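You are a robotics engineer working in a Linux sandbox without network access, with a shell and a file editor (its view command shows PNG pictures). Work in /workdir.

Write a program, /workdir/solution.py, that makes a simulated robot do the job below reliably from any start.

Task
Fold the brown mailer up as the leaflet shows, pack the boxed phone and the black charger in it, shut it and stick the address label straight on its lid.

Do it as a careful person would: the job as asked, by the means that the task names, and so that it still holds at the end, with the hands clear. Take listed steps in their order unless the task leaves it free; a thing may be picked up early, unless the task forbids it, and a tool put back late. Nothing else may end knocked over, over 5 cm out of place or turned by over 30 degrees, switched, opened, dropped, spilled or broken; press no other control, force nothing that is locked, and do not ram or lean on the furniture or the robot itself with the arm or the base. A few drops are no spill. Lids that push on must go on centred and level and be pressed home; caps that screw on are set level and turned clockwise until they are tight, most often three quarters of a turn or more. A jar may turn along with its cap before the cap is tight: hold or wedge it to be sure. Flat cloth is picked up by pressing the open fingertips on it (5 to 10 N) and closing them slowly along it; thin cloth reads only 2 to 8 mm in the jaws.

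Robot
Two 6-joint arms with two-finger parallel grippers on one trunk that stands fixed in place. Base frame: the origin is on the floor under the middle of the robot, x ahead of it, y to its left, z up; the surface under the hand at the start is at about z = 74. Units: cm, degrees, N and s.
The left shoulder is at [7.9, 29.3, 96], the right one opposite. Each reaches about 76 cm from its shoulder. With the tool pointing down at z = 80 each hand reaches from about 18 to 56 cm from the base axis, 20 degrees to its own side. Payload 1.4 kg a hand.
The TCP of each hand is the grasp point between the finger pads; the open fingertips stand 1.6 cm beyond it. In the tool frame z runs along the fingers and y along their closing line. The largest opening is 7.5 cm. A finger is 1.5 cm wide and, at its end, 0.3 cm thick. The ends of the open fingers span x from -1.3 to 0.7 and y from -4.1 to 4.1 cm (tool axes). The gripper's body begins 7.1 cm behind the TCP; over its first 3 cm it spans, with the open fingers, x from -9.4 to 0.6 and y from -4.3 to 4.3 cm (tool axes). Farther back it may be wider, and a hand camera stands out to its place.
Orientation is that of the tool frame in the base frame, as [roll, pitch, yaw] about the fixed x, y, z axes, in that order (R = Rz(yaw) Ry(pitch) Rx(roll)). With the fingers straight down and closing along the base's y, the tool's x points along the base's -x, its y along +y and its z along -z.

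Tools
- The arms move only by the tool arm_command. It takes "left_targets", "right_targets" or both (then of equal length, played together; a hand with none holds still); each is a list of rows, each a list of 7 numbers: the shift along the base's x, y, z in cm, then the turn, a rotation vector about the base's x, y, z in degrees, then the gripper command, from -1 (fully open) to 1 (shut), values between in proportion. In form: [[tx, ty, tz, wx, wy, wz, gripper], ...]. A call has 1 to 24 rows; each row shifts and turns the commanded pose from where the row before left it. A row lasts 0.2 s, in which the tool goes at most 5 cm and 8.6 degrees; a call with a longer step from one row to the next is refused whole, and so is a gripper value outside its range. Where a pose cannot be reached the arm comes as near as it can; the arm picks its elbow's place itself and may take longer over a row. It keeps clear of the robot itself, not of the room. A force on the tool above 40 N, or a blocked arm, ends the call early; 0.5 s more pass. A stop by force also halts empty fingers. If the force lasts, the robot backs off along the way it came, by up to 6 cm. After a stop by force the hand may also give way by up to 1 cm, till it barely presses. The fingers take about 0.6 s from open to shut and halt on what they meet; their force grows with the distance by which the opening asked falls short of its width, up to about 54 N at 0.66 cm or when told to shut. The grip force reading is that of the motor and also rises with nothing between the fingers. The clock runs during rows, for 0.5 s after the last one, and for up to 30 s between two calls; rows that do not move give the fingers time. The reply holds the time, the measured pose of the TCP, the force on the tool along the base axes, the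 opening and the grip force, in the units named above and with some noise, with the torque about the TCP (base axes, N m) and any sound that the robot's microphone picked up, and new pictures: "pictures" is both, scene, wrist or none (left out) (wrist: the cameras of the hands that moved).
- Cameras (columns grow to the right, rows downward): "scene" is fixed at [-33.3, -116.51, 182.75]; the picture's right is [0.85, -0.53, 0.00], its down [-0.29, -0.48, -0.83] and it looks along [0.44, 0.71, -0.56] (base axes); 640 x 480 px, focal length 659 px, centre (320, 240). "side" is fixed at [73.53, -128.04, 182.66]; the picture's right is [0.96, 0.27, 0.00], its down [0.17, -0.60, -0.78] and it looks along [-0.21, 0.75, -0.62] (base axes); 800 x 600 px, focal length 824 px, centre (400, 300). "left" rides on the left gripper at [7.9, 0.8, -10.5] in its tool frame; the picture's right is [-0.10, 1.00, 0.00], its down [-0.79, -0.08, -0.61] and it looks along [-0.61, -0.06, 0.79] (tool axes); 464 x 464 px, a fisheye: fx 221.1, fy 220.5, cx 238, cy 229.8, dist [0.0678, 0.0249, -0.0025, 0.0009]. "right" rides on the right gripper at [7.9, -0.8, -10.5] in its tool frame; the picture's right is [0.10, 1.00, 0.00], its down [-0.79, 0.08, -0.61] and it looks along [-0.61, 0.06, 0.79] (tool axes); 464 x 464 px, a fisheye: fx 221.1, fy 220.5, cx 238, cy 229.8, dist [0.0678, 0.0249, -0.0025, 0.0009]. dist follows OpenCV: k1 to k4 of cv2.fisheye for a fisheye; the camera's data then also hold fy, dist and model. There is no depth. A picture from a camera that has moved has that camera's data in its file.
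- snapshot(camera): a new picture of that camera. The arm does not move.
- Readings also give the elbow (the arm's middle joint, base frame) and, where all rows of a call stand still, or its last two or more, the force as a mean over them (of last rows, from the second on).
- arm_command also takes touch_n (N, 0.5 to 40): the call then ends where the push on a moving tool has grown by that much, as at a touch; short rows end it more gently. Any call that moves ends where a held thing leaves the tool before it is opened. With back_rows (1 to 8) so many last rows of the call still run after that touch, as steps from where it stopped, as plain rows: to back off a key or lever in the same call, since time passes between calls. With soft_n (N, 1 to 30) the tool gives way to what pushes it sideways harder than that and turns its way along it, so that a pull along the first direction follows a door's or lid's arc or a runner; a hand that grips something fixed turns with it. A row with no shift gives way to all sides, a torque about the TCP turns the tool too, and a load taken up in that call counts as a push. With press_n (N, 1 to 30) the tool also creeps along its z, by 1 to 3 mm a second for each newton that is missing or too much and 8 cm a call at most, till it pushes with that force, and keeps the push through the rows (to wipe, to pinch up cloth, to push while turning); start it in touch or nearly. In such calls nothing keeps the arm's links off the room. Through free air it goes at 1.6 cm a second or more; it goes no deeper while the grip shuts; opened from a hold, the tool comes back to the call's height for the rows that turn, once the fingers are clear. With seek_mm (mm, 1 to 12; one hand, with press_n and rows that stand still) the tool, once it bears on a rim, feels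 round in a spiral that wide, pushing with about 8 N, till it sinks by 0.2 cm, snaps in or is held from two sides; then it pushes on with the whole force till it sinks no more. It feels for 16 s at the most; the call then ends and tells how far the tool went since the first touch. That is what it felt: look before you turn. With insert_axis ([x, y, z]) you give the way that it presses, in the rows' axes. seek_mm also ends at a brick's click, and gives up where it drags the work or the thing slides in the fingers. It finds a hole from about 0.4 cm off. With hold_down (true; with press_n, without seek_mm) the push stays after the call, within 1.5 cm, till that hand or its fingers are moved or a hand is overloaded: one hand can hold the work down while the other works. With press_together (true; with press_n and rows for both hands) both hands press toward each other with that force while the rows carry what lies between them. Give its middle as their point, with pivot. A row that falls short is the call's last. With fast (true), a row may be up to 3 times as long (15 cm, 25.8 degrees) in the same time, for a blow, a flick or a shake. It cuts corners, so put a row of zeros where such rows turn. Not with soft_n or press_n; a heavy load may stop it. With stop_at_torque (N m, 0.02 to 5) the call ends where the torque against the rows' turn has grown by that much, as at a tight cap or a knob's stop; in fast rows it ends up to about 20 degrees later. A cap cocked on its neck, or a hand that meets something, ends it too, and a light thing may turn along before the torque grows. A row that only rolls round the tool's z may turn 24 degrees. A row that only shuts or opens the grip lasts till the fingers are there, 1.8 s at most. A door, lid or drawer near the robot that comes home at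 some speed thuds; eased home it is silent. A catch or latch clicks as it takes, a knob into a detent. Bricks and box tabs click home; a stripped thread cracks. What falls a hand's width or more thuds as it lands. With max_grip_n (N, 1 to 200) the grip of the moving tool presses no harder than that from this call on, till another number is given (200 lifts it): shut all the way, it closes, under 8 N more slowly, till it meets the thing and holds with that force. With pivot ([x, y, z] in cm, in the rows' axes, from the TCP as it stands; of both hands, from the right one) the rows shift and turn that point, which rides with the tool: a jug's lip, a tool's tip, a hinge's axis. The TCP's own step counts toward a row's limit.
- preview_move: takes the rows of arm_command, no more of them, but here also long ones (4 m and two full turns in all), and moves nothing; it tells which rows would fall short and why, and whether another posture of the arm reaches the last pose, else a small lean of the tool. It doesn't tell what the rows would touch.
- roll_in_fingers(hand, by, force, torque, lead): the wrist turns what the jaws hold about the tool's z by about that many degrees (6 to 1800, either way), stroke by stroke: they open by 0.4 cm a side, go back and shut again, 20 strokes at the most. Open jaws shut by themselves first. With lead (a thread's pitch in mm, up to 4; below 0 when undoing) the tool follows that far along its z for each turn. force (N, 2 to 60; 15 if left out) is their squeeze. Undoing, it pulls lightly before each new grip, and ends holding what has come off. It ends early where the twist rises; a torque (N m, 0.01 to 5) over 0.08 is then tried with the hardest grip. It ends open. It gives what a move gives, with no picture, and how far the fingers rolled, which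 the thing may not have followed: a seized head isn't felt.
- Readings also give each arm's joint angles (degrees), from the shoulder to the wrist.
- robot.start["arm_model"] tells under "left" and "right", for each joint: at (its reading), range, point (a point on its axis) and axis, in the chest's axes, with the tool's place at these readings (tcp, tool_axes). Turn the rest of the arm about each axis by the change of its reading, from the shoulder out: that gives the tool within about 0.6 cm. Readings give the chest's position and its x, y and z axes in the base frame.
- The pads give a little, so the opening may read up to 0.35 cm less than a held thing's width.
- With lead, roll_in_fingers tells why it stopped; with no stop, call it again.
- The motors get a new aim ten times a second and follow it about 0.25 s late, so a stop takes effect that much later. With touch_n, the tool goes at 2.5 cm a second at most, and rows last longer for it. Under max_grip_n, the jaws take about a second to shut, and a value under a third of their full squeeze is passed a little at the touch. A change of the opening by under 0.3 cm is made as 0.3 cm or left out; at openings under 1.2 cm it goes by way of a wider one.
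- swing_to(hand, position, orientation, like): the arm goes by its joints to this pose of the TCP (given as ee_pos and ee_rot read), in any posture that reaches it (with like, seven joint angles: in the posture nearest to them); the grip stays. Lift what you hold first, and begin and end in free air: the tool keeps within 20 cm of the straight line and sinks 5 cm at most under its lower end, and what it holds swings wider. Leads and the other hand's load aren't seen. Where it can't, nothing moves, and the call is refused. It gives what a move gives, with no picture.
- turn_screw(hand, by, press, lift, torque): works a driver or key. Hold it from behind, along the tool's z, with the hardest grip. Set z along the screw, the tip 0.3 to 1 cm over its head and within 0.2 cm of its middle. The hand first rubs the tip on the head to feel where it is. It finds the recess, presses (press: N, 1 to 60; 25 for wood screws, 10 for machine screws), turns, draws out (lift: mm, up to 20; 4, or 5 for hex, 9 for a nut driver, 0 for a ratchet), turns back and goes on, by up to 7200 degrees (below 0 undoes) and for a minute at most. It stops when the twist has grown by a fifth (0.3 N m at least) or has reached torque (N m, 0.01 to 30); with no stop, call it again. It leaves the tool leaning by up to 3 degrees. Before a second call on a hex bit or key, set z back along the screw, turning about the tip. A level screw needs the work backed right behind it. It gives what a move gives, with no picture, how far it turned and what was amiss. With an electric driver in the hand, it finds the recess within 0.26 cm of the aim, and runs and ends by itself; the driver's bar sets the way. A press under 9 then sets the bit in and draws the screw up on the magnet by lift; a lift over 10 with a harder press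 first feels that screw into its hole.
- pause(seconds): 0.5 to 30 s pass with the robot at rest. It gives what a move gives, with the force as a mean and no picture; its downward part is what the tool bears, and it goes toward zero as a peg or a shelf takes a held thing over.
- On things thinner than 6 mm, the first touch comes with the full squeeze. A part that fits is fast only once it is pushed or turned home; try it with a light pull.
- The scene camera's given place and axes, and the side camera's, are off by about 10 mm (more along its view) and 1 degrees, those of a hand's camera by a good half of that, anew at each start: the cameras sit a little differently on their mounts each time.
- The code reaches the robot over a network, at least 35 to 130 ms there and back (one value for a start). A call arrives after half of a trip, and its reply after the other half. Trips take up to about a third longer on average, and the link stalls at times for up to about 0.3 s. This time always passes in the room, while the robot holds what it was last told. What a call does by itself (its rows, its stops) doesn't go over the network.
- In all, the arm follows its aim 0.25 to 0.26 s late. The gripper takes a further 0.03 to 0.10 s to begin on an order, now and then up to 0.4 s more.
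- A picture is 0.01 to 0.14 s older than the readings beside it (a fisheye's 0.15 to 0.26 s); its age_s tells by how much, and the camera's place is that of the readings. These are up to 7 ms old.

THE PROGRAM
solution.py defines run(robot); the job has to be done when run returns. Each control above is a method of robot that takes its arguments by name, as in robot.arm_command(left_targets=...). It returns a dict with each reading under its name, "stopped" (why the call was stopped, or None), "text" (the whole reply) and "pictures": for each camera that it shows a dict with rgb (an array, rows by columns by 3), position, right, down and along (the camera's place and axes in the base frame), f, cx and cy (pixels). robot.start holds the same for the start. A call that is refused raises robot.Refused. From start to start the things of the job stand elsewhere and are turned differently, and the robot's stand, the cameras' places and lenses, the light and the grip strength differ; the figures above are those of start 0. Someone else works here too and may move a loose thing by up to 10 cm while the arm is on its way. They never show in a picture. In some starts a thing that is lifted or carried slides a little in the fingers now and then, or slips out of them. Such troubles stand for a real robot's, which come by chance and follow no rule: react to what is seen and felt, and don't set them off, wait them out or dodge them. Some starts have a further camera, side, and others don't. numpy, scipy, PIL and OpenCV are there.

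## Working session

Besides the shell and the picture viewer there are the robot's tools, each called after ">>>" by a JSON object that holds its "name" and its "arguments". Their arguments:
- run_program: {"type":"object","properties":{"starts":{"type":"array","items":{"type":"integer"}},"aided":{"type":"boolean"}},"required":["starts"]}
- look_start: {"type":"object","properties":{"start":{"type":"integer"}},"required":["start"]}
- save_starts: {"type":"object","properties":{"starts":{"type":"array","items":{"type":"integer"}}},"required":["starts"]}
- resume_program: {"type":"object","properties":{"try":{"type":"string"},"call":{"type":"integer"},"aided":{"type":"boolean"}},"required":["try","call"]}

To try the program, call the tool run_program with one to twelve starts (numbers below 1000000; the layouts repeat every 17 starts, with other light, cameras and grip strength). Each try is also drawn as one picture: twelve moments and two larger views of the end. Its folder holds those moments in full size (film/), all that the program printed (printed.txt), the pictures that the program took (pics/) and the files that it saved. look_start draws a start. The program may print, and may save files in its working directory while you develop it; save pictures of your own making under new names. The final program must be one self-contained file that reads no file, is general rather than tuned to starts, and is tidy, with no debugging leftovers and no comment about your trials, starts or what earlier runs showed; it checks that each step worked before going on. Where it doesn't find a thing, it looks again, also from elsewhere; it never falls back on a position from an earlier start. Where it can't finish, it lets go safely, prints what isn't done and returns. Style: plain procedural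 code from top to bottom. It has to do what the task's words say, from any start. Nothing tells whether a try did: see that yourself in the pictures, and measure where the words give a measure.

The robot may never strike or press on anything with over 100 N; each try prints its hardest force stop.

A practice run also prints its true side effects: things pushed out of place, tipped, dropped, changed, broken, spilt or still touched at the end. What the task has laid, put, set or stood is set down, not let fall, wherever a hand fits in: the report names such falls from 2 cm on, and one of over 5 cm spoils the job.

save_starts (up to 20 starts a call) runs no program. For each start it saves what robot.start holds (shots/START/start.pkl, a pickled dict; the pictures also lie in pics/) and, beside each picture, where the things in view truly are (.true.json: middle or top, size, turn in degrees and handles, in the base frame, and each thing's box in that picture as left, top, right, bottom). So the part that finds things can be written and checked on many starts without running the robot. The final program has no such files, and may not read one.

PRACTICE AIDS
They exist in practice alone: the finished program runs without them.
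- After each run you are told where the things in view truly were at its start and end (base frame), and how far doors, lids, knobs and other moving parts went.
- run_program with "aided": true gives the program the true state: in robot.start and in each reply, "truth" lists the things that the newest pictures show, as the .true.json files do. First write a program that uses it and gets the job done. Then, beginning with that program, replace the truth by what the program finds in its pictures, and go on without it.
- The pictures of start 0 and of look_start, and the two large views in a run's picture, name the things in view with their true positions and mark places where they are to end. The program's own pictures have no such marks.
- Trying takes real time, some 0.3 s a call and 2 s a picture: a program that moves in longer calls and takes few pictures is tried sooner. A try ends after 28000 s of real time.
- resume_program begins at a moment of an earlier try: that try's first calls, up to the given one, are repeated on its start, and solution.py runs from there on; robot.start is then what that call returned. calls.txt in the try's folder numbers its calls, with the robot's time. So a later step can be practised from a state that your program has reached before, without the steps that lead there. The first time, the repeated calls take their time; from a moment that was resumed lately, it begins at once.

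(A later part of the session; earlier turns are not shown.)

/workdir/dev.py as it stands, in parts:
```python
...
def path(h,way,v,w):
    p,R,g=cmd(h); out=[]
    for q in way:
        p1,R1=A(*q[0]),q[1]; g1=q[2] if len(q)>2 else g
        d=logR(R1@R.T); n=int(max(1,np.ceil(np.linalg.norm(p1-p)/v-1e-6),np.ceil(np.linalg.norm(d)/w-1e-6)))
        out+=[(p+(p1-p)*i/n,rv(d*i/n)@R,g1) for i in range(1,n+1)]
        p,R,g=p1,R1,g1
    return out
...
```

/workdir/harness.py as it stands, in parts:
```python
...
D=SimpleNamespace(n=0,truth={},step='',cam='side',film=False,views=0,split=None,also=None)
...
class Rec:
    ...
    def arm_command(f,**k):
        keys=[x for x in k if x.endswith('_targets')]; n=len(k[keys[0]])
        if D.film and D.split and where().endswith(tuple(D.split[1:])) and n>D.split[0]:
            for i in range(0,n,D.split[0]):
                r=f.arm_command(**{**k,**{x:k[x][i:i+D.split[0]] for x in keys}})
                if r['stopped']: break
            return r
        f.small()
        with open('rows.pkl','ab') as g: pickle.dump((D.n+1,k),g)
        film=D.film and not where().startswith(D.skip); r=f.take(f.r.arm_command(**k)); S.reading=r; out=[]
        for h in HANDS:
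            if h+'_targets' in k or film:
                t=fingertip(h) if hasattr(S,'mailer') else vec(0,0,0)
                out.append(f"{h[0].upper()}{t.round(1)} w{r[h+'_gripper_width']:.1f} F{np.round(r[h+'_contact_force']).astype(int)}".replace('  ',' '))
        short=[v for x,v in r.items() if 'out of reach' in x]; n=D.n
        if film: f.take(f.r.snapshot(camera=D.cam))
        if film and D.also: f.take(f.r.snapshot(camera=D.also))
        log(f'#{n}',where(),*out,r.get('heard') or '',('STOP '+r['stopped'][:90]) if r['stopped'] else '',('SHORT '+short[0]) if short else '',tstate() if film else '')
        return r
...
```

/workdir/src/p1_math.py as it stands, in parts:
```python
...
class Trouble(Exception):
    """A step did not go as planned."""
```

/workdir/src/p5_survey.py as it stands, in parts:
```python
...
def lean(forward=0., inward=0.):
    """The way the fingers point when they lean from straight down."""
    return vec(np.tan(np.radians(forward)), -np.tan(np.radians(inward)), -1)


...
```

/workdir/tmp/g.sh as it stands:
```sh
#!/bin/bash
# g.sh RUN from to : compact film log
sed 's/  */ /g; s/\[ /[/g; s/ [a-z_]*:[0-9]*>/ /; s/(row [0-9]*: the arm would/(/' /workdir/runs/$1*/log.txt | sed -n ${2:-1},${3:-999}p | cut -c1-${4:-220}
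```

```bash
cd /workdir; tmp/g.sh 095 6 | sed 's/ [lr]be=[0-9]*//g; s/ rfe=[0-9]*//; s/riw=99 row=90 rwt=8.//'
```

```text
#407 roll_side:252 L[2.5 10.2 3.4] w0.2 F[0 3 3] R[-1.2 9.3 2. ] w0.9 F[-2 0 15] M(38.2,-2.6,1,t0) bw=17 fw=88 lfe=98 riw=102 row=90 rwt=78
#409 roll_side:252 L[2.5 10.2 3.4] w0.2 F[1 4 2] R[-1.3 9.4 1.5] w1.0 F[2 0 20] click, click M(38.2,-2.6,1,t0) bw=17 fw=87 lfe=98 riw=100 row=90 rwt=80
#411 let_go:52 L[2.5 10.2 3.4] w0.2 F[-1 3 2] R[-1.1 9.2 1.5] w0.9 F[-2 -2 3] M(38.2,-2.6,1,t0) bw=17 fw=87 lfe=98 riw=100 row=90 rwt=80
#413 let_go:54 L[2.3 10. 3.3] w0.2 F[-2 2 2] R[-1.1 9.2 1.5] w4.0 F[0 0 1] M(38.0,-3.0,2,t0) bw=17 fw=88 lfe=98 
#415 let_go:55 L[2.3 10. 3.3] w0.2 F[-2 2 2] R[-3.8 9.3 9.3] w4.0 F[2 1 -3] M(38.0,-3.0,1,t0) bw=89 fw=88 lfe=98 
#417 rise:43 R[-3.8 9.4 13.4] w4.0 F[-2 -2 -3] 
#418 look:64 L[2.3 9.9 3.3] w0.2 F[0 3 2] R[-2.8 16.8 18.9] w1.9 F[0 0 -1] M(38.0,-3.0,1,t0) bw=89 fw=88 lfe=98 
 LOOK 38.2,-3.1,2 z-0.0 m0.70 1s bk=89 fw=90 lfe=99 rl=97 rr=79 rw=91 | T M(38.0,-3.0,1,t0) bw=89 fw=88 lfe=98 rfe=90 
#421 let_go:52 L[2.8 9.8 3.4] w0.2 F[0 -2 2] R[-4.7 16.5 18.9] w0.0 F[-2 0 -1] M(37.9,-3.1,1,t0) bw=89 fw=88 lfe=98 
#423 let_go:54 L[2.7 9.9 3.3] w4.0 F[0 0 0] R[-4.7 16.5 18.9] w0.0 F[-2 0 0] M(37.9,-3.1,1,t0) bw=89 fw=88 lfe=98 
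#425 let_go:55 L[-1.5 9.9 10.3] w4.0 F[1 0 -1] R[-4.7 16.5 18.9] w0.0 F[0 0 0] M(37.9,-3.1,1,t0) bw=89 fw=88 lfe=98 
== 10 roll the left side in @427
#428 hold_wall:202 L[-1.6 9.9 10.3] w4.0 F[0 -1 -1] R[-1. 9.1 10.8] w4.0 F[1 -1 1] M(37.9,-3.1,1,t0) bw=89 fw=88 lfe=98 
#430 hold_wall:203 L[-1.6 9.9 10.3] w4.0 F[1 0 -2] R[-1.2 9.2 3.8] w4.0 F[1 -1 1] M(37.9,-3.1,1,t0) bw=89 fw=88 lfe=98 
#432 hold_wall:204 L[-1.6 9.9 10.3] w4.0 F[0 -1 -1] R[-1.3 9.2 3.8] w0.8 F[1 0 2] M(38.0,-2.9,1,t0) bw=89 fw=88 lfe=98 riw=100 row=90 rwt=80
#434 hold_wall:205 L[-1.6 9.9 10.3] w4.0 F[1 1 -1] R[-1.3 9.2 3.7] w0.8 F[2 0 8] M(38.0,-2.9,1,t0) bw=89 fw=88 lfe=98 riw=100 row=90 rwt=80
#436 raise_side:223 L[-0.8 9.1 11.2] w4.0 F[0 -1 1] R[-1.3 10.3 3.6] w0.9 F[1 0 9] M(37.5,-3.2,4,t18) bw=89 fw=88 lfe=97 riw=101 row=90 rwt=80
#438 raise_side:224 L[-1.4 24.5 8.7] w0.0 F[0 0 2] R[-1.3 10.3 3.6] w0.8 F[1 0 6] M(37.6,-3.3,3,t19) bw=89 fw=88 lfe=97 riw=100 row=90 rwt=80
#440 raise_side:225 L[-1.5 20.8 8.4] w0.0 F[2 3 1] R[-1.4 10.4 3.6] w0.8 F[1 0 6] M(37.7,-3.3,3,t19) bw=89 fw=88 lfe=97 riw=100 row=90 rwt=80
#442 raise_side:226 L[-1.1 17.5 8.4] w0.0 F[1 1 0] R[-1.4 9.2 3.7] w0.8 F[0 -2 6] M(37.9,-2.8,2,t1) bw=89 fw=88 lfe=97 liw=8 low=43 lwt=9 riw=100 row=90 rwt=80
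#444 raise_side:228 L[-1.1 14.7 8.2] w6.0 F[0 1 3] R[-1.4 9.2 3.7] w0.8 F[-1 -2 7] M(37.9,-2.9,1,t1) bw=89 fw=88 lfe=95 liw=6 low=73 lwt=7 riw=100 row=90 rwt=80
#446 roll_side:244 L[-1.9 7.9 4.7] w6.2 F[0 1 1] R[-1.4 9.3 3.7] w0.8 F[0 -2 8] M(38.0,-2.9,1,t0) bw=89 fw=88 lfe=95 liw=10 low=90 lwt=91 riw=101 row=90 rwt=80
#448 roll_side:247 L[-1.3 8.4 2.7] w3.9 F[-1 2 2] R[-1.4 9.4 3.7] w0.8 F[-2 -2 6] M(38.0,-3.0,1,t0) bw=89 fw=88 lfe=94 liw=46 low=90 lwt=99 riw=101 row=90 rwt=79
#450 roll_side:249 L[-1.1 9.6 2.4] w0.8 F[0 -1 5] R[-1.4 9.5 3.7] w0.8 F[-2 -2 8] M(38.1,-3.3,0,t0) bw=89 fw=88 lfe=90 liw=111 low=90 lwt=69 riw=101 row=90 rwt=80
#452 roll_side:252 L[-1.3 9.6 2.3] w0.8 F[-2 0 19] R[-1.4 9.5 3.7] w0.8 F[0 -2 7] M(38.1,-3.3,0,t0) bw=89 fw=88 lfe=90 liw=111 low=90 lwt=69 riw=101 row=90 rwt=80
#454 roll_side:252 L[-1.4 9.8 2.1] w0.8 F[-1 1 26] R[-1.4 9.5 3.7] w0.8 F[-1 0 6] M(38.1,-3.3,0,t0) bw=89 fw=88 lfe=90 liw=111 low=90 lwt=69 riw=101 row=90 rwt=80
#456 roll_side:252 L[-1.7 10. 1.6] w0.8 F[-2 1 30] R[-1.4 9.5 3.7] w0.8 F[0 0 6] M(38.1,-3.3,0,t0) bw=89 fw=88 lfe=90 liw=111 low=90 lwt=69 riw=101 row=90 rwt=80
#458 let_go:52 L[-1.1 9.6 2.4] w0.8 F[-3 1 5] R[-1.4 9.5 3.7] w0.8 F[-2 -2 8] M(38.1,-3.3,0,t0) bw=89 fw=88 lfe=90 liw=111 low=90 lwt=69 riw=101 row=90 rwt=80
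#460 let_go:54 L[-1. 9.5 2.3] w4.0 F[-1 0 2] R[-1.4 9.5 3.7] w0.8 F[-1 -1 8] M(38.1,-3.3,0,t0) bw=89 fw=88 lfe=89 liw=91 low=88 lwt=69 riw=101 row=90 rwt=80
#462 let_go:55 L[-4.6 10.1 9.2] w4.0 F[0 0 -2] R[-1.4 9.5 3.7] w0.8 F[-2 -2 7] M(38.1,-3.3,0,t0) bw=89 fw=88 lfe=89 liw=64 low=52 lwt=52 riw=101 row=90 rwt=80
#464 rise:43 L[-4.7 10.3 13.2] w4.0 F[0 2 -1] 
#465 look:64 L[-3.2 16.8 18.8] w2.1 F[2 -1 0] R[-1.4 9.5 3.7] w0.8 F[-1 0 8] M(38.1,-3.3,0,t0) bw=89 fw=88 lfe=89 liw=64 low=52 lwt=52 riw=101 row=90 rwt=80
 LOOK 38.5,-3.2,1 z-0.0 m0.56 1s bk=88 fw=91 lfe=89 ll=98 lr=82 lw=48 rl=99 rr=82 rw=90 | T M(38.1,-3.3,0,t0) bw=89 fw=88 lfe=89 liw=64 low=52 lwt=52 rfe=90 riw=101 row=90 rwt=80
#468 hold_wall:205 L[-3.8 16.8 18.8] w0.0 F[1 0 -1] R[-1.6 9.5 3.7] w0.8 F[-3 -2 8] M(38.1,-3.3,0,t0) bw=89 fw=88 lfe=89 liw=64 low=52 lwt=52 riw=101 row=90 rwt=80
#470 raise_side:223 L[-3.8 16.8 18.8] w0.0 F[0 0 0] R[-1.2 10.6 3.6] w0.8 F[1 -2 9] M(38.4,-3.6,1,t19) bw=89 fw=88 lfe=89 liw=64 low=52 lwt=52 riw=101 row=90 rwt=80
#472 raise_side:224 L[-1.4 24.4 8.7] w0.0 F[0 0 1] R[-1.2 10.5 3.6] w0.8 F[0 0 7] M(38.3,-3.6,1,t19) bw=89 fw=88 lfe=89 liw=64 low=52 lwt=52 riw=101 row=90 rwt=80
#474 raise_side:225 L[-1.5 20.4 8.6] w0.0 F[0 1 1] R[-1.2 10.5 3.6] w0.8 F[1 0 7] M(38.3,-3.6,1,t19) bw=89 fw=88 lfe=89 liw=64 low=52 lwt=52 riw=101 row=90 rwt=80
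#476 raise_side:226 L[-1.4 17.2 8.4] w0.0 F[0 0 0] R[-1.2 9.3 3.7] w0.8 F[-1 -1 5] M(38.5,-3.0,0,t0) bw=89 fw=88 lfe=89 liw=64 low=52 lwt=52 riw=101 row=90 rwt=80
#478 raise_side:228 L[-1.3 14.6 8.4] w6.0 F[0 0 2] R[-1.2 9.3 3.7] w0.8 F[-1 -1 5] M(38.5,-3.0,0,t0) bw=89 fw=88 lfe=89 liw=64 low=52 lwt=52 riw=101 row=90 rwt=80
#480 roll_side:244 L[-2.2 8.1 4.4] w6.4 F[0 3 1] R[-1.2 9.4 3.7] w0.8 F[-1 -1 7] M(38.5,-3.1,0,t0) bw=89 fw=91 lfe=127 liw=86 low=76 lwt=31 riw=101 row=90 rwt=80
#482 roll_side:247 L[-0.8 6.3 5.5] w5.7 F[-5 16 15] R[-0.7 11. 3.7] w0.9 F[2 -7 7] M(39.6,-4.9,-3,t1) bw=89 fw=91 lfe=129 liw=127 low=82 lwt=-14 riw=100 row=90 rwt=80
#484 roll_side:249 L[-0.6 6.3 5.2] w5.3 F[-4 4 18] R[-0.7 10.9 3.7] w0.9 F[3 -6 7] M(39.6,-5.0,-3,t0) bw=89 fw=91 lfe=128 liw=130 low=86 lwt=-18 riw=101 row=90 rwt=79
#486 roll_side:252 L[-0.8 6.5 4.6] w5.5 F[-6 4 27] R[-0.7 10.9 3.7] w0.9 F[2 -7 6] M(39.6,-5.0,-3,t0) bw=89 fw=91 lfe=128 liw=118 low=86 lwt=-4 riw=101 row=90 rwt=79
#488 roll_side:252 L[-1. 6.7 4.3] w5.5 F[-7 4 34] R[-0.7 10.9 3.7] w0.9 F[3 -6 6] M(39.6,-5.0,-3,t0) bw=89 fw=91 lfe=127 liw=118 low=86 lwt=-4 riw=101 row=90 rwt=79
#490 roll_side:252 L[-0.4 6. 5.2] w5.5 F[0 2 5] R[-0.5 11.2 3.7] w0.9 F[-1 -1 0] STOP stopped in row 3 (left hand): the force on the tool passed its limit at 40 N (the readings M(39.7,-5.1,-4,t0) bw=89 fw=91 lfe=1
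Trouble trying to roll the left side in: stopped in row 3 (left hand): the force on the tool passed its limit at 40 N (the readings are from after the stop); the commanded pose is now the measured one
TROUBLE strict run:102|carry_out:55|<lambda>:78|<genexpr>:78
```

```bash
cd /workdir; sed -i "s/w{r\[h+'_gripper_width'\]:.1f} F/w{r[h+'_gripper_width']:.2f} g{r[h+'_grip_force']:.0f} F/" harness.py
cat > solution.py <<'E'
import sys; sys.path.insert(0,'/workdir')
import harness, pickle
from harness import *
def lead():
    hand='left'; D.cam='left'
    def astride(v, z, opening, push=0.):
        return aim(hand, (-1.5, v, z), lean(22, 0), opening=opening, force=-UP * push)
    S.heard=''
    for sq,push in ((10,0),(6,0),(6,6),(6,12),(4,12),(3,12),(6,12),(10,16)):
        if S.heard.count('click')<2: go(hand, astride(9.5,1.9,0,push), speed=1, rest=3, max_grip_n=sq)
    raise Trouble('end')
def run(robot): harness.run(robot, until=10, film=(9,10), resume='095_start19', lead=lead, at=451, start=11)
E
```

```text
(no output)
```

>>> {"name": "resume_program", "arguments": {"try": "095_start19", "call": 451, "aided": true}}

```text
start 19: the program ran to its end; ended at 577 s after 16 calls; force stops 0; side effects: parcel right side is still touched; parcel right inner is still touched; parcel left side is still touched; parcel left inner is still touched; picture: runs/096_start19/film.png
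truly, at the start (base frame, cm): brown mailer middle [29.8, 4.7, 74.1], turned -93.0 degrees; boxed phone middle [43.1, -32.0, 74.8], turned 93.0 degrees; brown mailer inside top [30.2, 4.7, 74.3], turned -93.0 degrees; black charger middle [24.7, -30.6, 75.0], turned 38.0 degrees; address label middle [39.6, 27.2, 81.5], turned -55.0 degrees; brown mailer right inner wall middle [28.8, -15.5, 74.1], turned to 0.0 degrees (shut 90.0, open 0.0); brown mailer right wall top middle [29.0, -12.0, 74.1], turned to 0.0 degrees (shut 90.0, open 0.0); brown mailer right back ear middle [37.7, -7.6, 74.1], turned to 0.0 degrees (shut 90.0, open 0.0); brown mailer front wall middle [21.1, 5.1, 74.1], turned to 0.0 degrees (shut 90.0, open 0.0); brown mailer right outer wall middle [29.2, -8.4, 74.1], turned to -0.0 degrees (shut 90.0, open 0.0); brown mailer right lid wing middle [46.4, -7.2, 74.1], turned to 0.0 degrees (shut 90.0, open 0.0); brown mailer left front ear middle [21.8, 17.0, 74.1], turned to -0.0 degrees (shut 90.0, open 0.0); brown mailer left outer wall middle [30.4, 17.8, 74.1], turned to -0.0 degrees (shut 90.0, open 0.0); brown mailer back wall middle [38.4, 4.3, 74.1], turned to -0.0 degrees (shut 90.0, open 0.0); brown mailer right front ear middle [20.7, -6.8, 74.1], turned to -0.0 degrees (shut 90.0, open 0.0); brown mailer left wall top middle [30.5, 21.4, 74.1], turned to 0.0 degrees (shut 90.0, open 0.0)
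truly, at the end (base frame, cm): brown mailer middle [38.1, -3.3, 74.1], turned -90.0 degrees; boxed phone middle [47.6, -31.1, 74.8], turned 0.0 degrees; brown mailer inside top [38.5, -3.3, 74.3], turned -90.0 degrees; black charger middle [36.0, -34.0, 75.0], turned 3.0 degrees; address label middle [39.6, 27.2, 81.5], turned -55.0 degrees; brown mailer left front ear middle [35.0, 6.2, 77.3], turned to 89.7 degrees (shut 90.0, open 0.0); brown mailer right front ear middle [35.0, -12.8, 77.3], turned to 89.5 degrees (shut 90.0, open 0.0); brown mailer left inner wall middle [38.1, 5.9, 77.7], turned to 111.2 degrees (shut 90.0, open 0.0); brown mailer left outer wall middle [38.0, 6.5, 77.4], turned to 90.2 degrees (shut 90.0, open 0.0); brown mailer right wall top middle [38.1, -12.8, 80.7], turned to 79.6 degrees (shut 90.0, open 0.0); brown mailer right inner wall middle [38.1, -12.5, 77.6], turned to 100.7 degrees (shut 90.0, open 0.0); brown mailer right outer wall middle [38.1, -13.1, 77.4], turned to 90.0 degrees (shut 90.0, open 0.0); brown mailer left wall top middle [38.0, 6.2, 80.8], turned to 68.8 degrees (shut 90.0, open 0.0); brown mailer front wall middle [32.6, -3.3, 77.4], turned to 88.4 degrees (shut 90.0, open 0.0); brown mailer right lid wing middle [43.7, -14.4, 85.9], turned to 0.4 degrees (shut 90.0, open 0.0); brown mailer left lid wing middle [43.6, 7.8, 85.9], turned to 0.3 degrees (shut 90.0, open 0.0)
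truly, parts that move: brown mailer right inner wall turns from 90 (shut) to 0 (open) degrees: 0 at the start, 0 to 109.7 on the way, 100.7 at the end; brown mailer right wall top turns from 90 (shut) to 0 (open) degrees: 0 at the start, 0 to 99.3 on the way, 79.6 at the end; brown mailer right back ear turns from 90 (shut) to 0 (open) degrees: 0 at the start, 0 to 90.1 on the way, 89.5 at the end; brown mailer front wall turns from 90 (shut) to 0 (open) degrees: 0 at the start, 0 to 88.4 on the way, 88.4 at the end; brown mailer right outer wall turns from 90 (shut) to 0 (open) degrees: -0 at the start, -0 to 90.4 on the way, 90 at the end; brown mailer right lid wing turns from 90 (shut) to 0 (open) degrees: 0 at the start, 0 to 0.5 on the way, 0.4 at the end; brown mailer left front ear turns from 90 (shut) to 0 (open) degrees: -0 at the start, -0 to 98.5 on the way, 89.7 at the end; brown mailer left outer wall turns from 90 (shut) to 0 (open) degrees: -0 at the start, -0 to 90.4 on the way, 90.2 at the end
TROUBLE  end
end  M(38.1,-3.3,0,t0) bw=89 fw=88 lbe=90 lfe=90 liw=111 low=90 lwt=69 rbe=90 rfe=90 riw=101 row=90 rwt=80
```

```bash
cd /workdir; tmp/g.sh 096 1 | sed 's/ [lr][bf]e=[0-9]*//g; s/riw=.*//; s/R\[.*M(/M(/'
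```

```text
at 451
resumed 11 26.2
#452 L[-1.1 9.6 2.4] w0.85 g40 F[1 0 5] M(38.1,-3.3,0,t0) bw=89 fw=88 liw=111 low=90 lwt=69 
#454 L[-1.1 9.6 2.4] w0.85 g41 F[0 0 3] M(38.1,-3.3,0,t0) bw=89 fw=88 liw=111 low=90 lwt=69 
#456 L[-1.2 9.5 2.4] w0.85 g40 F[1 0 10] M(38.1,-3.3,0,t0) bw=89 fw=88 liw=111 low=90 lwt=69 
#458 L[-1.3 9.6 2.3] w0.85 g40 F[-1 1 16] M(38.1,-3.3,0,t0) bw=89 fw=88 liw=111 low=90 lwt=69 
#460 L[-1.3 9.6 2.3] w0.85 g40 F[0 2 16] M(38.1,-3.3,0,t0) bw=89 fw=88 liw=111 low=90 lwt=69 
#462 L[-1.3 9.6 2.3] w0.85 g40 F[-1 1 16] M(38.1,-3.3,0,t0) bw=89 fw=88 liw=111 low=90 lwt=69 
#464 L[-1.3 9.6 2.3] w0.85 g39 F[-1 1 16] M(38.1,-3.3,0,t0) bw=89 fw=88 liw=111 low=90 lwt=69 
#466 L[-1.4 9.6 2.2] w0.85 g40 F[1 1 20] M(38.1,-3.3,0,t0) bw=89 fw=88 liw=111 low=90 lwt=69 
TROUBLE end run:97|lead:11
```

```bash
cd /workdir; cat > solution.py <<'E'
import sys; sys.path.insert(0,'/workdir')
import harness, pickle
from harness import *
def lead():
    hand='left'; D.cam='left'
    def astride(v, z, opening, push=0.):
        return aim(hand, (-1.5, v, z), lean(22, 0), opening=opening, force=-UP * push)
    S.heard=''
    for sq in (8,12):
        if S.heard.count('click')>1: break
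        go(hand, astride(9.5,2.1,1.3), rest=3)
        go(hand, astride(9.5,2.1,0), rest=5, max_grip_n=sq)
        for push in (6,12,18):
            if S.heard.count('click')<2: go(hand, astride(9.5,1.9,0,push), speed=1, rest=1)
    raise Trouble('end')
def run(robot): harness.run(robot, until=10, film=(9,10), resume='095_start19', lead=lead, at=451, start=11)
E
```

```text
(no output)
```

>>> {"name": "resume_program", "arguments": {"try": "095_start19", "call": 451, "aided": true}}

```text
start 19: the program ran to its end; ended at 570 s after 8 calls; force stops 0; side effects: parcel right side is still touched; parcel right inner is still touched; parcel left side is still touched; parcel left inner is still touched; picture: runs/097_start19/film.png
truly, at the start (base frame, cm): brown mailer middle [29.8, 4.7, 74.1], turned -93.0 degrees; boxed phone middle [43.1, -32.0, 74.8], turned 93.0 degrees; brown mailer inside top [30.2, 4.7, 74.3], turned -93.0 degrees; black charger middle [24.7, -30.6, 75.0], turned 38.0 degrees; address label middle [39.6, 27.2, 81.5], turned -55.0 degrees; brown mailer right inner wall middle [28.8, -15.5, 74.1], turned to 0.0 degrees (shut 90.0, open 0.0); brown mailer right wall top middle [29.0, -12.0, 74.1], turned to 0.0 degrees (shut 90.0, open 0.0); brown mailer right back ear middle [37.7, -7.6, 74.1], turned to 0.0 degrees (shut 90.0, open 0.0); brown mailer front wall middle [21.1, 5.1, 74.1], turned to 0.0 degrees (shut 90.0, open 0.0); brown mailer right outer wall middle [29.2, -8.4, 74.1], turned to -0.0 degrees (shut 90.0, open 0.0); brown mailer right lid wing middle [46.4, -7.2, 74.1], turned to 0.0 degrees (shut 90.0, open 0.0); brown mailer left front ear middle [21.8, 17.0, 74.1], turned to -0.0 degrees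 (shut 90.0, open 0.0); brown mailer left outer wall middle [30.4, 17.8, 74.1], turned to -0.0 degrees (shut 90.0, open 0.0); brown mailer back wall middle [38.4, 4.3, 74.1], turned to -0.0 degrees (shut 90.0, open 0.0); brown mailer right front ear middle [20.7, -6.8, 74.1], turned to -0.0 degrees (shut 90.0, open 0.0); brown mailer left wall top middle [30.5, 21.4, 74.1], turned to 0.0 degrees (shut 90.0, open 0.0)
truly, at the end (base frame, cm): brown mailer middle [38.1, -3.3, 74.1], turned -90.0 degrees; boxed phone middle [47.6, -31.1, 74.8], turned 0.0 degrees; brown mailer inside top [38.5, -3.3, 74.3], turned -90.0 degrees; black charger middle [36.0, -34.0, 75.0], turned 3.0 degrees; address label middle [39.6, 27.2, 81.5], turned -55.0 degrees; brown mailer left front ear middle [35.0, 6.2, 77.3], turned to 89.5 degrees (shut 90.0, open 0.0); brown mailer right front ear middle [35.0, -12.8, 77.3], turned to 89.5 degrees (shut 90.0, open 0.0); brown mailer right wall top middle [38.1, -12.8, 80.7], turned to 79.6 degrees (shut 90.0, open 0.0); brown mailer left outer wall middle [38.0, 6.5, 77.4], turned to 89.9 degrees (shut 90.0, open 0.0); brown mailer left inner wall middle [38.0, 5.9, 77.6], turned to 99.3 degrees (shut 90.0, open 0.0); brown mailer right inner wall middle [38.1, -12.5, 77.6], turned to 100.7 degrees (shut 90.0, open 0.0); brown mailer right outer wall middle [38.1, -13.1, 77.4], turned to 90.0 degrees (shut 90.0, open 0.0); brown mailer left wall top middle [38.0, 6.2, 80.7], turned to 81.0 degrees (shut 90.0, open 0.0); brown mailer front wall middle [32.6, -3.3, 77.4], turned to 88.6 degrees (shut 90.0, open 0.0); brown mailer right lid wing middle [43.7, -14.4, 85.9], turned to 0.4 degrees (shut 90.0, open 0.0); brown mailer left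 lid wing middle [43.6, 7.8, 85.9], turned to 0.3 degrees (shut 90.0, open 0.0)
truly, parts that move: brown mailer right inner wall turns from 90 (shut) to 0 (open) degrees: 0 at the start, 0 to 100.7 on the way, 100.7 at the end; brown mailer right wall top turns from 90 (shut) to 0 (open) degrees: 0 at the start, 0 to 79.6 on the way, 79.6 at the end; brown mailer right back ear turns from 90 (shut) to 0 (open) degrees: 0 at the start, 0 to 0 on the way, 0 at the end; brown mailer front wall turns from 90 (shut) to 0 (open) degrees: 0 at the start, 0 to 88.6 on the way, 88.6 at the end; brown mailer right outer wall turns from 90 (shut) to 0 (open) degrees: -0 at the start, -0 to 90 on the way, 90 at the end; brown mailer right lid wing turns from 90 (shut) to 0 (open) degrees: 0 at the start, 0 to 0.4 on the way, 0.4 at the end; brown mailer left front ear turns from 90 (shut) to 0 (open) degrees: -0 at the start, -0 to 89.8 on the way, 89.5 at the end; brown mailer left outer wall turns from 90 (shut) to 0 (open) degrees: -0 at the start, -0 to 90.3 on the way, 89.9 at the end
TROUBLE  end
end  M(38.1,-3.3,0,t0) bw=89 fw=89 lbe=90 lfe=90 liw=99 low=90 lwt=81 rbe=90 rfe=90 riw=101 row=90 rwt=80
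```

```bash
cd /workdir; tmp/g.sh 097 1 | sed 's/ [lr][bf]e=[0-9]*//g; s/riw=.*//; s/R\[[^]]*\] w[^]]*\]//'
```

```text
at 451
resumed 11 26.2
#452 L[-1.3 9.4 2.2] w1.25 g0 F[0 0 1]  M(38.1,-3.3,0,t0) bw=89 fw=88 liw=108 low=90 lwt=70 
#454 L[-1.3 9.5 2.2] w1.02 g7 F[0 1 1]  M(38.1,-3.3,0,t0) bw=89 fw=88 liw=110 low=90 lwt=69 
#456 L[-1.4 9.5 2.1] w1.00 g5 F[1 1 7]  M(38.1,-3.3,0,t0) bw=89 fw=88 liw=110 low=90 lwt=69 
#458 L[-1.7 9.6 1.4] w0.88 g31 F[1 -1 11]  click, click M(38.1,-3.3,0,t0) bw=89 fw=89 liw=99 low=90 lwt=81 
TROUBLE end run:97|lead:15
```

```bash
cd /workdir; for r in 060 061 062; do echo "--- $r"; tail -2 runs/${r}_start0/solution.py; head -c 1500 runs/${r}_start0/printed.txt | cut -c1-200; done; echo; cat runs/063_start0/printed.txt | cut -c1-200 | head -30; python - <<'E'
import ast
src=open('steps.py').read(); t=ast.parse(src); last={n.name:n for n in t.body if isinstance(n,ast.FunctionDef)}
print(ast.get_source_segment(src,last['backstop']))
E
```

```text
--- 060
    init(robot); setM()
    backstop('left'); tuck('right'); go('left',[T('left',(8,14,6),D(-8,48),x=O),T('left',(2,24,12),D(0,20),x=O)],v=3); shut('right')
resumed 390.0 389.9
#287 stop l lag [ 0.18  0.31 -0.45] [ 0. -0. -0.] F [ 4. -0. -1.] w 0.0 
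#289 ready [side] M=(37.5, 5.9, 74.1, -90.0, 0) bw=91 fw=90 l=1 lfe=90 liw=98 llw=92 low=90 lwt=82 rbe=90 riw=98 tf=51
#291 (20, 92, 8, 6, 3.5, 0.5) [side] M=(37.5, 5.9, 74.1, -90.0, 0) bw=91 fw=90 l=22 lfe=90 liw=98 llw=92 low=90 lwt=82 rbe=90 rlw=93 tf=77
[-0.98 -1.1  16.61] [6.14 2.31 3.06]
#293 (44, 108, 35, 4) [side] M=(38.5, 6.1, 74.1, -91.0, 0) bw=91 fw=90 l=62 lfe=90 liw=98 llw=92 low=90 lwt=82 rlw=93 rwt=81 tf=73
[-4.77 -1.13 11.04] [6.16 2.3  3.05]
#295 (50, 114, 45, 4) [side] M=(39.0, 6.0, 74.1, -88.0, 0) bw=91 fw=90 l=70 lfe=90 liw=98 llw=92 low=90 lwt=82 rlw=93 rwt=81 tf=74
[-4.72 -0.86  9.63] [6.51 2.29 3.02]
#297 (65, 112, 55, 3.7) [side] M=(39.2, 6.0, 74.1, -87.0, 0) bw=91 fw=90 l=81 lfe=90 liw=98 llw=92 low=90 lwt=82 rlw=93 rwt=81 tf=74
[-5.15 -1.11  7.  ] [6.61 2.26 3.01]
#299 (78, 100, 50, 1.5, 1.8) [side] M=(39.3, 6.0, 74.1, -87.0, 0) bw=91 fw=90 l=85 lfe=90 liw=98 llw=92 low=90 lwt=82 rlw=93 rwt=81 tf=59
[-5.14 -1.1   7.06] [6.7  2.25 3.02]
#301 free [side] M=(39.3, 6.0, 74.1, -86.0, 0) bw=91 fw=91 l=51 lfe=90 liw=98 llw=92 low=90 lwt=82 rbe=90 rlw=93 tf=53
#305 pressed [side] M=(40.9, 6.1, 74.1, -85.0, 0) fw=91 l=80 lfe=90 liw=98 llw=92 lwt=82 riw=98 rlw=93 row=90 rwt=81 tf=62
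#307 free [side] M=(41.1, 6.2, 74.1, -86.0, 0) fw=91 l=49 lfe=90 liw=98 llw=92 lwt=82 riw=98 rlw=93 row=90 rwt=81 tf=55
--- 061
    init(robot); setM()
    tuck('right'); shut('right')
resumed 390.0 389.9
!! unreachable right [ 3.34  0.   21.31] 3.1 [ 44.  58.  22.  81.  85. -44.]
ODD right hand out of reach, row 8 (row 8: joint 4 at its end (1 is at the shoulder); short by 0.5 cm and 0.0 degrees)  approached as far as the arm can
Traceback (most recent call last):
  File "solution.py", line 5, in run
    tuck('right'); shut('right')
    ~~~~^^^^^^^^^
  File "/workdir/steps.py", line 294, in tuck
    t=C(0,52,4,7,N=0,off=2); go(h,[(t[0]+A(-3,-6,1),)+t[1:],t],v=3,w=8,hold=1); snap('side','ready')
                             ~~^^^^^^^^^^^^^^^^^^^^^^^^^^^^^^^^^^^^^^^^^^^^^^^
  File "/workdir/lib.py", line 23, in go
    def go(h,x,**k): return move(**{h:x},**k)
                            ~~~~^^^^^^^^^^^^^
  File "/workdir/dev.py", line 67, in move
    if any('out of reach' in x for x in odd): raise RuntimeError('short')
                                              ^^^^^^^^^^^^^^^^^^^^^^^^^^^
RuntimeError: short
--- 062
    init(robot); setM()
    tuck('right'); shut('right')
resumed 390.0 389.9
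#288 ready [side] M=(38.0, 5.9, 74.1, -92.0, 0) bw=89 l=-1 llw=92 lwt=82 rbe=90 riw=98 rlw=93 row=90 rwt=81 tf=51
#290 (6, 102, 4, 6.5, 4.2, 0.5) [side] M=(38.0, 5.9, 74.1, -92.0, 0) bw=90 fw=90 l=8 llw=92 lwt=82 rbe=90 riw=98 rlw=93 row=90 rwt=81 tf=86
[ 0.37  0.11 17.3 ]
#292 (32, 114, 6, 4.6) [side] M=(38.0, 5.9, 74.1, -92.0, 0) bw=91 fw=90 l=29 llw=92 lwt=82 rbe=90 riw=98 rlw=93 row=90 rwt=81 tf=107
[-2.82 -0.03 13.14]
#294 (46, 120, 12, 4.4) [side] M=(38.0, 5.9, 74.1, -92.0, 0) bw=91 fw=90 l=44 liw=98 llw=92 lwt=82 riw=98 rlw=93 row=90 rwt=81 tf=117
[-3.25 -0.11 11.01]
#296 (63, 118, 24, 4.4) [side] M=(38.1, 5.9, 74.1, -92.0, 0) bw=91 fw=90 l=65 liw=98 llw=92 lwt=82 riw=98 rlw=93 row=90 rwt=81 tf=117
[-4.04 -0.23  8.11]
STOP stopped in row 4 (right hand): the held thing left the tool; the commanded pose is now the measured one
#298 (80, 100, 30, 4, 1.3) [side] M=(38.2, 5.9, 74.1, -92.0, 0) bw=91 fw=90 l=69 lfe=90 llw=92 lwt=82 riw=98 rlw=93 row=90 rwt=81 tf=116
[-4.23 -0.42  7.65]
#300 free [side] M=(38.4, 5.9, 74.1, -92.0, 0) bw=91 fw=89 l=40 lfe=90 llw=92 lwt=82 riw=98 rlw=93 row=90 rwt=81 tf=76
#303 pressed [side] M=(40.4, 5.8, 74.1, -89.0, 0) fw=89 l=48 lfe=90 liw=98 llw=92 lwt=82 riw=98 rlw=93 row=90 rwt=81 tf=88
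#305 free [side] M=(40.4, 5.8, 74.1, -89.0, 0) fw=89 l=33 lfe=90 liw=98 llw=92 lwt=82 riw=98 rlw=93 row=90 rwt=81 tf=67

resumed 401.0 400.9
#297 open [side] M=(38.2, 5.9, 74.1, -92.0, 0) bw=91 fw=89 l=60 lfe=90 llw=92 lwt=82 riw=98 rlw=93 row=90 rwt=81 tf=106
#298 90 r lag [2.32 1.27 2.15] [ 3. -6. -1.] F [ 0. -0.  4.] w 7.49 
#299 90 [side] M=(37.6, 5.9, 74.1, -94.0, 0) bw=91 fw=89 l=82 lfe=90 llw=92 lwt=82 riw=98 rlw=93 row=90 rwt=81 tf=97
#300 press r lag [3.28 2.75 3.65] [ 6. -8.  0.] F [-0. -1. 10.] w 7.49 
#301 press [side] M=(37.4, 5.8, 74.1, -94.0, 0) bw=91 fw=89 l=91 lfe=90 llw=92 lwt=82 riw=98 rlw=93 row=90 rwt=81 tf=88
#303 free [side] M=(37.4, 5.8, 74.1, -94.0, 0) bw=91 fw=89 l=91 lfe=90 llw=92 lwt=82 riw=98 rlw=93 row=90 rwt=81 tf=88
#304 later [side] M=(37.4, 5.8, 74.1, -94.0, 0) bw=91 fw=89 l=91 lfe=90 llw=92 lwt=82 riw=98 rlw=93 row=90 rwt=81 tf=88
def backstop(g):
    B=lambda u,v,z,a=-14:T(g,(u,v,z),D(a,48),x=O)
    go(g,[B(8,22,14,0),B(8,14,6,-8),B(7.5,2,3.5),B(6,2,3.5)],v=3,w=8,hold=1,say='stop')
```

```bash
cd /workdir; ls; ls src; wc -l src/*.py harness.py steps.py lib.py; cat solution.py
```

```text
__pycache__
dev.py
dry.py
harness.py
kin.py
lib.py
pics
resume_from
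runs
shots
solution.py
src
start0
steps.py
tmp
__pycache__
p1_math.py
p2_arm.py
p3_see.py
p3b_find.py
p4_calib.py
p5_survey.py
p6_handle.py
p7_fold.py
p9_main.py
   67 src/p1_math.py
  197 src/p2_arm.py
  274 src/p3_see.py
   91 src/p3b_find.py
  123 src/p4_calib.py
  104 src/p5_survey.py
  225 src/p6_handle.py
  274 src/p7_fold.py
   58 src/p9_main.py
  106 harness.py
  321 steps.py
   87 lib.py
 1927 total
import sys; sys.path.insert(0,'/workdir')
import harness, pickle
from harness import *
def lead():
    hand='left'; D.cam='left'
    def astride(v, z, opening, push=0.):
        return aim(hand, (-1.5, v, z), lean(22, 0), opening=opening, force=-UP * push)
    S.heard=''
    for sq in (8,12):
        if S.heard.count('click')>1: break
        go(hand, astride(9.5,2.1,1.3), rest=3)
        go(hand, astride(9.5,2.1,0), rest=5, max_grip_n=sq)
        for push in (6,12,18):
            if S.heard.count('click')<2: go(hand, astride(9.5,1.9,0,push), speed=1, rest=1)
    raise Trouble('end')
def run(robot): harness.run(robot, until=10, film=(9,10), resume='095_start19', lead=lead, at=451, start=11)
```

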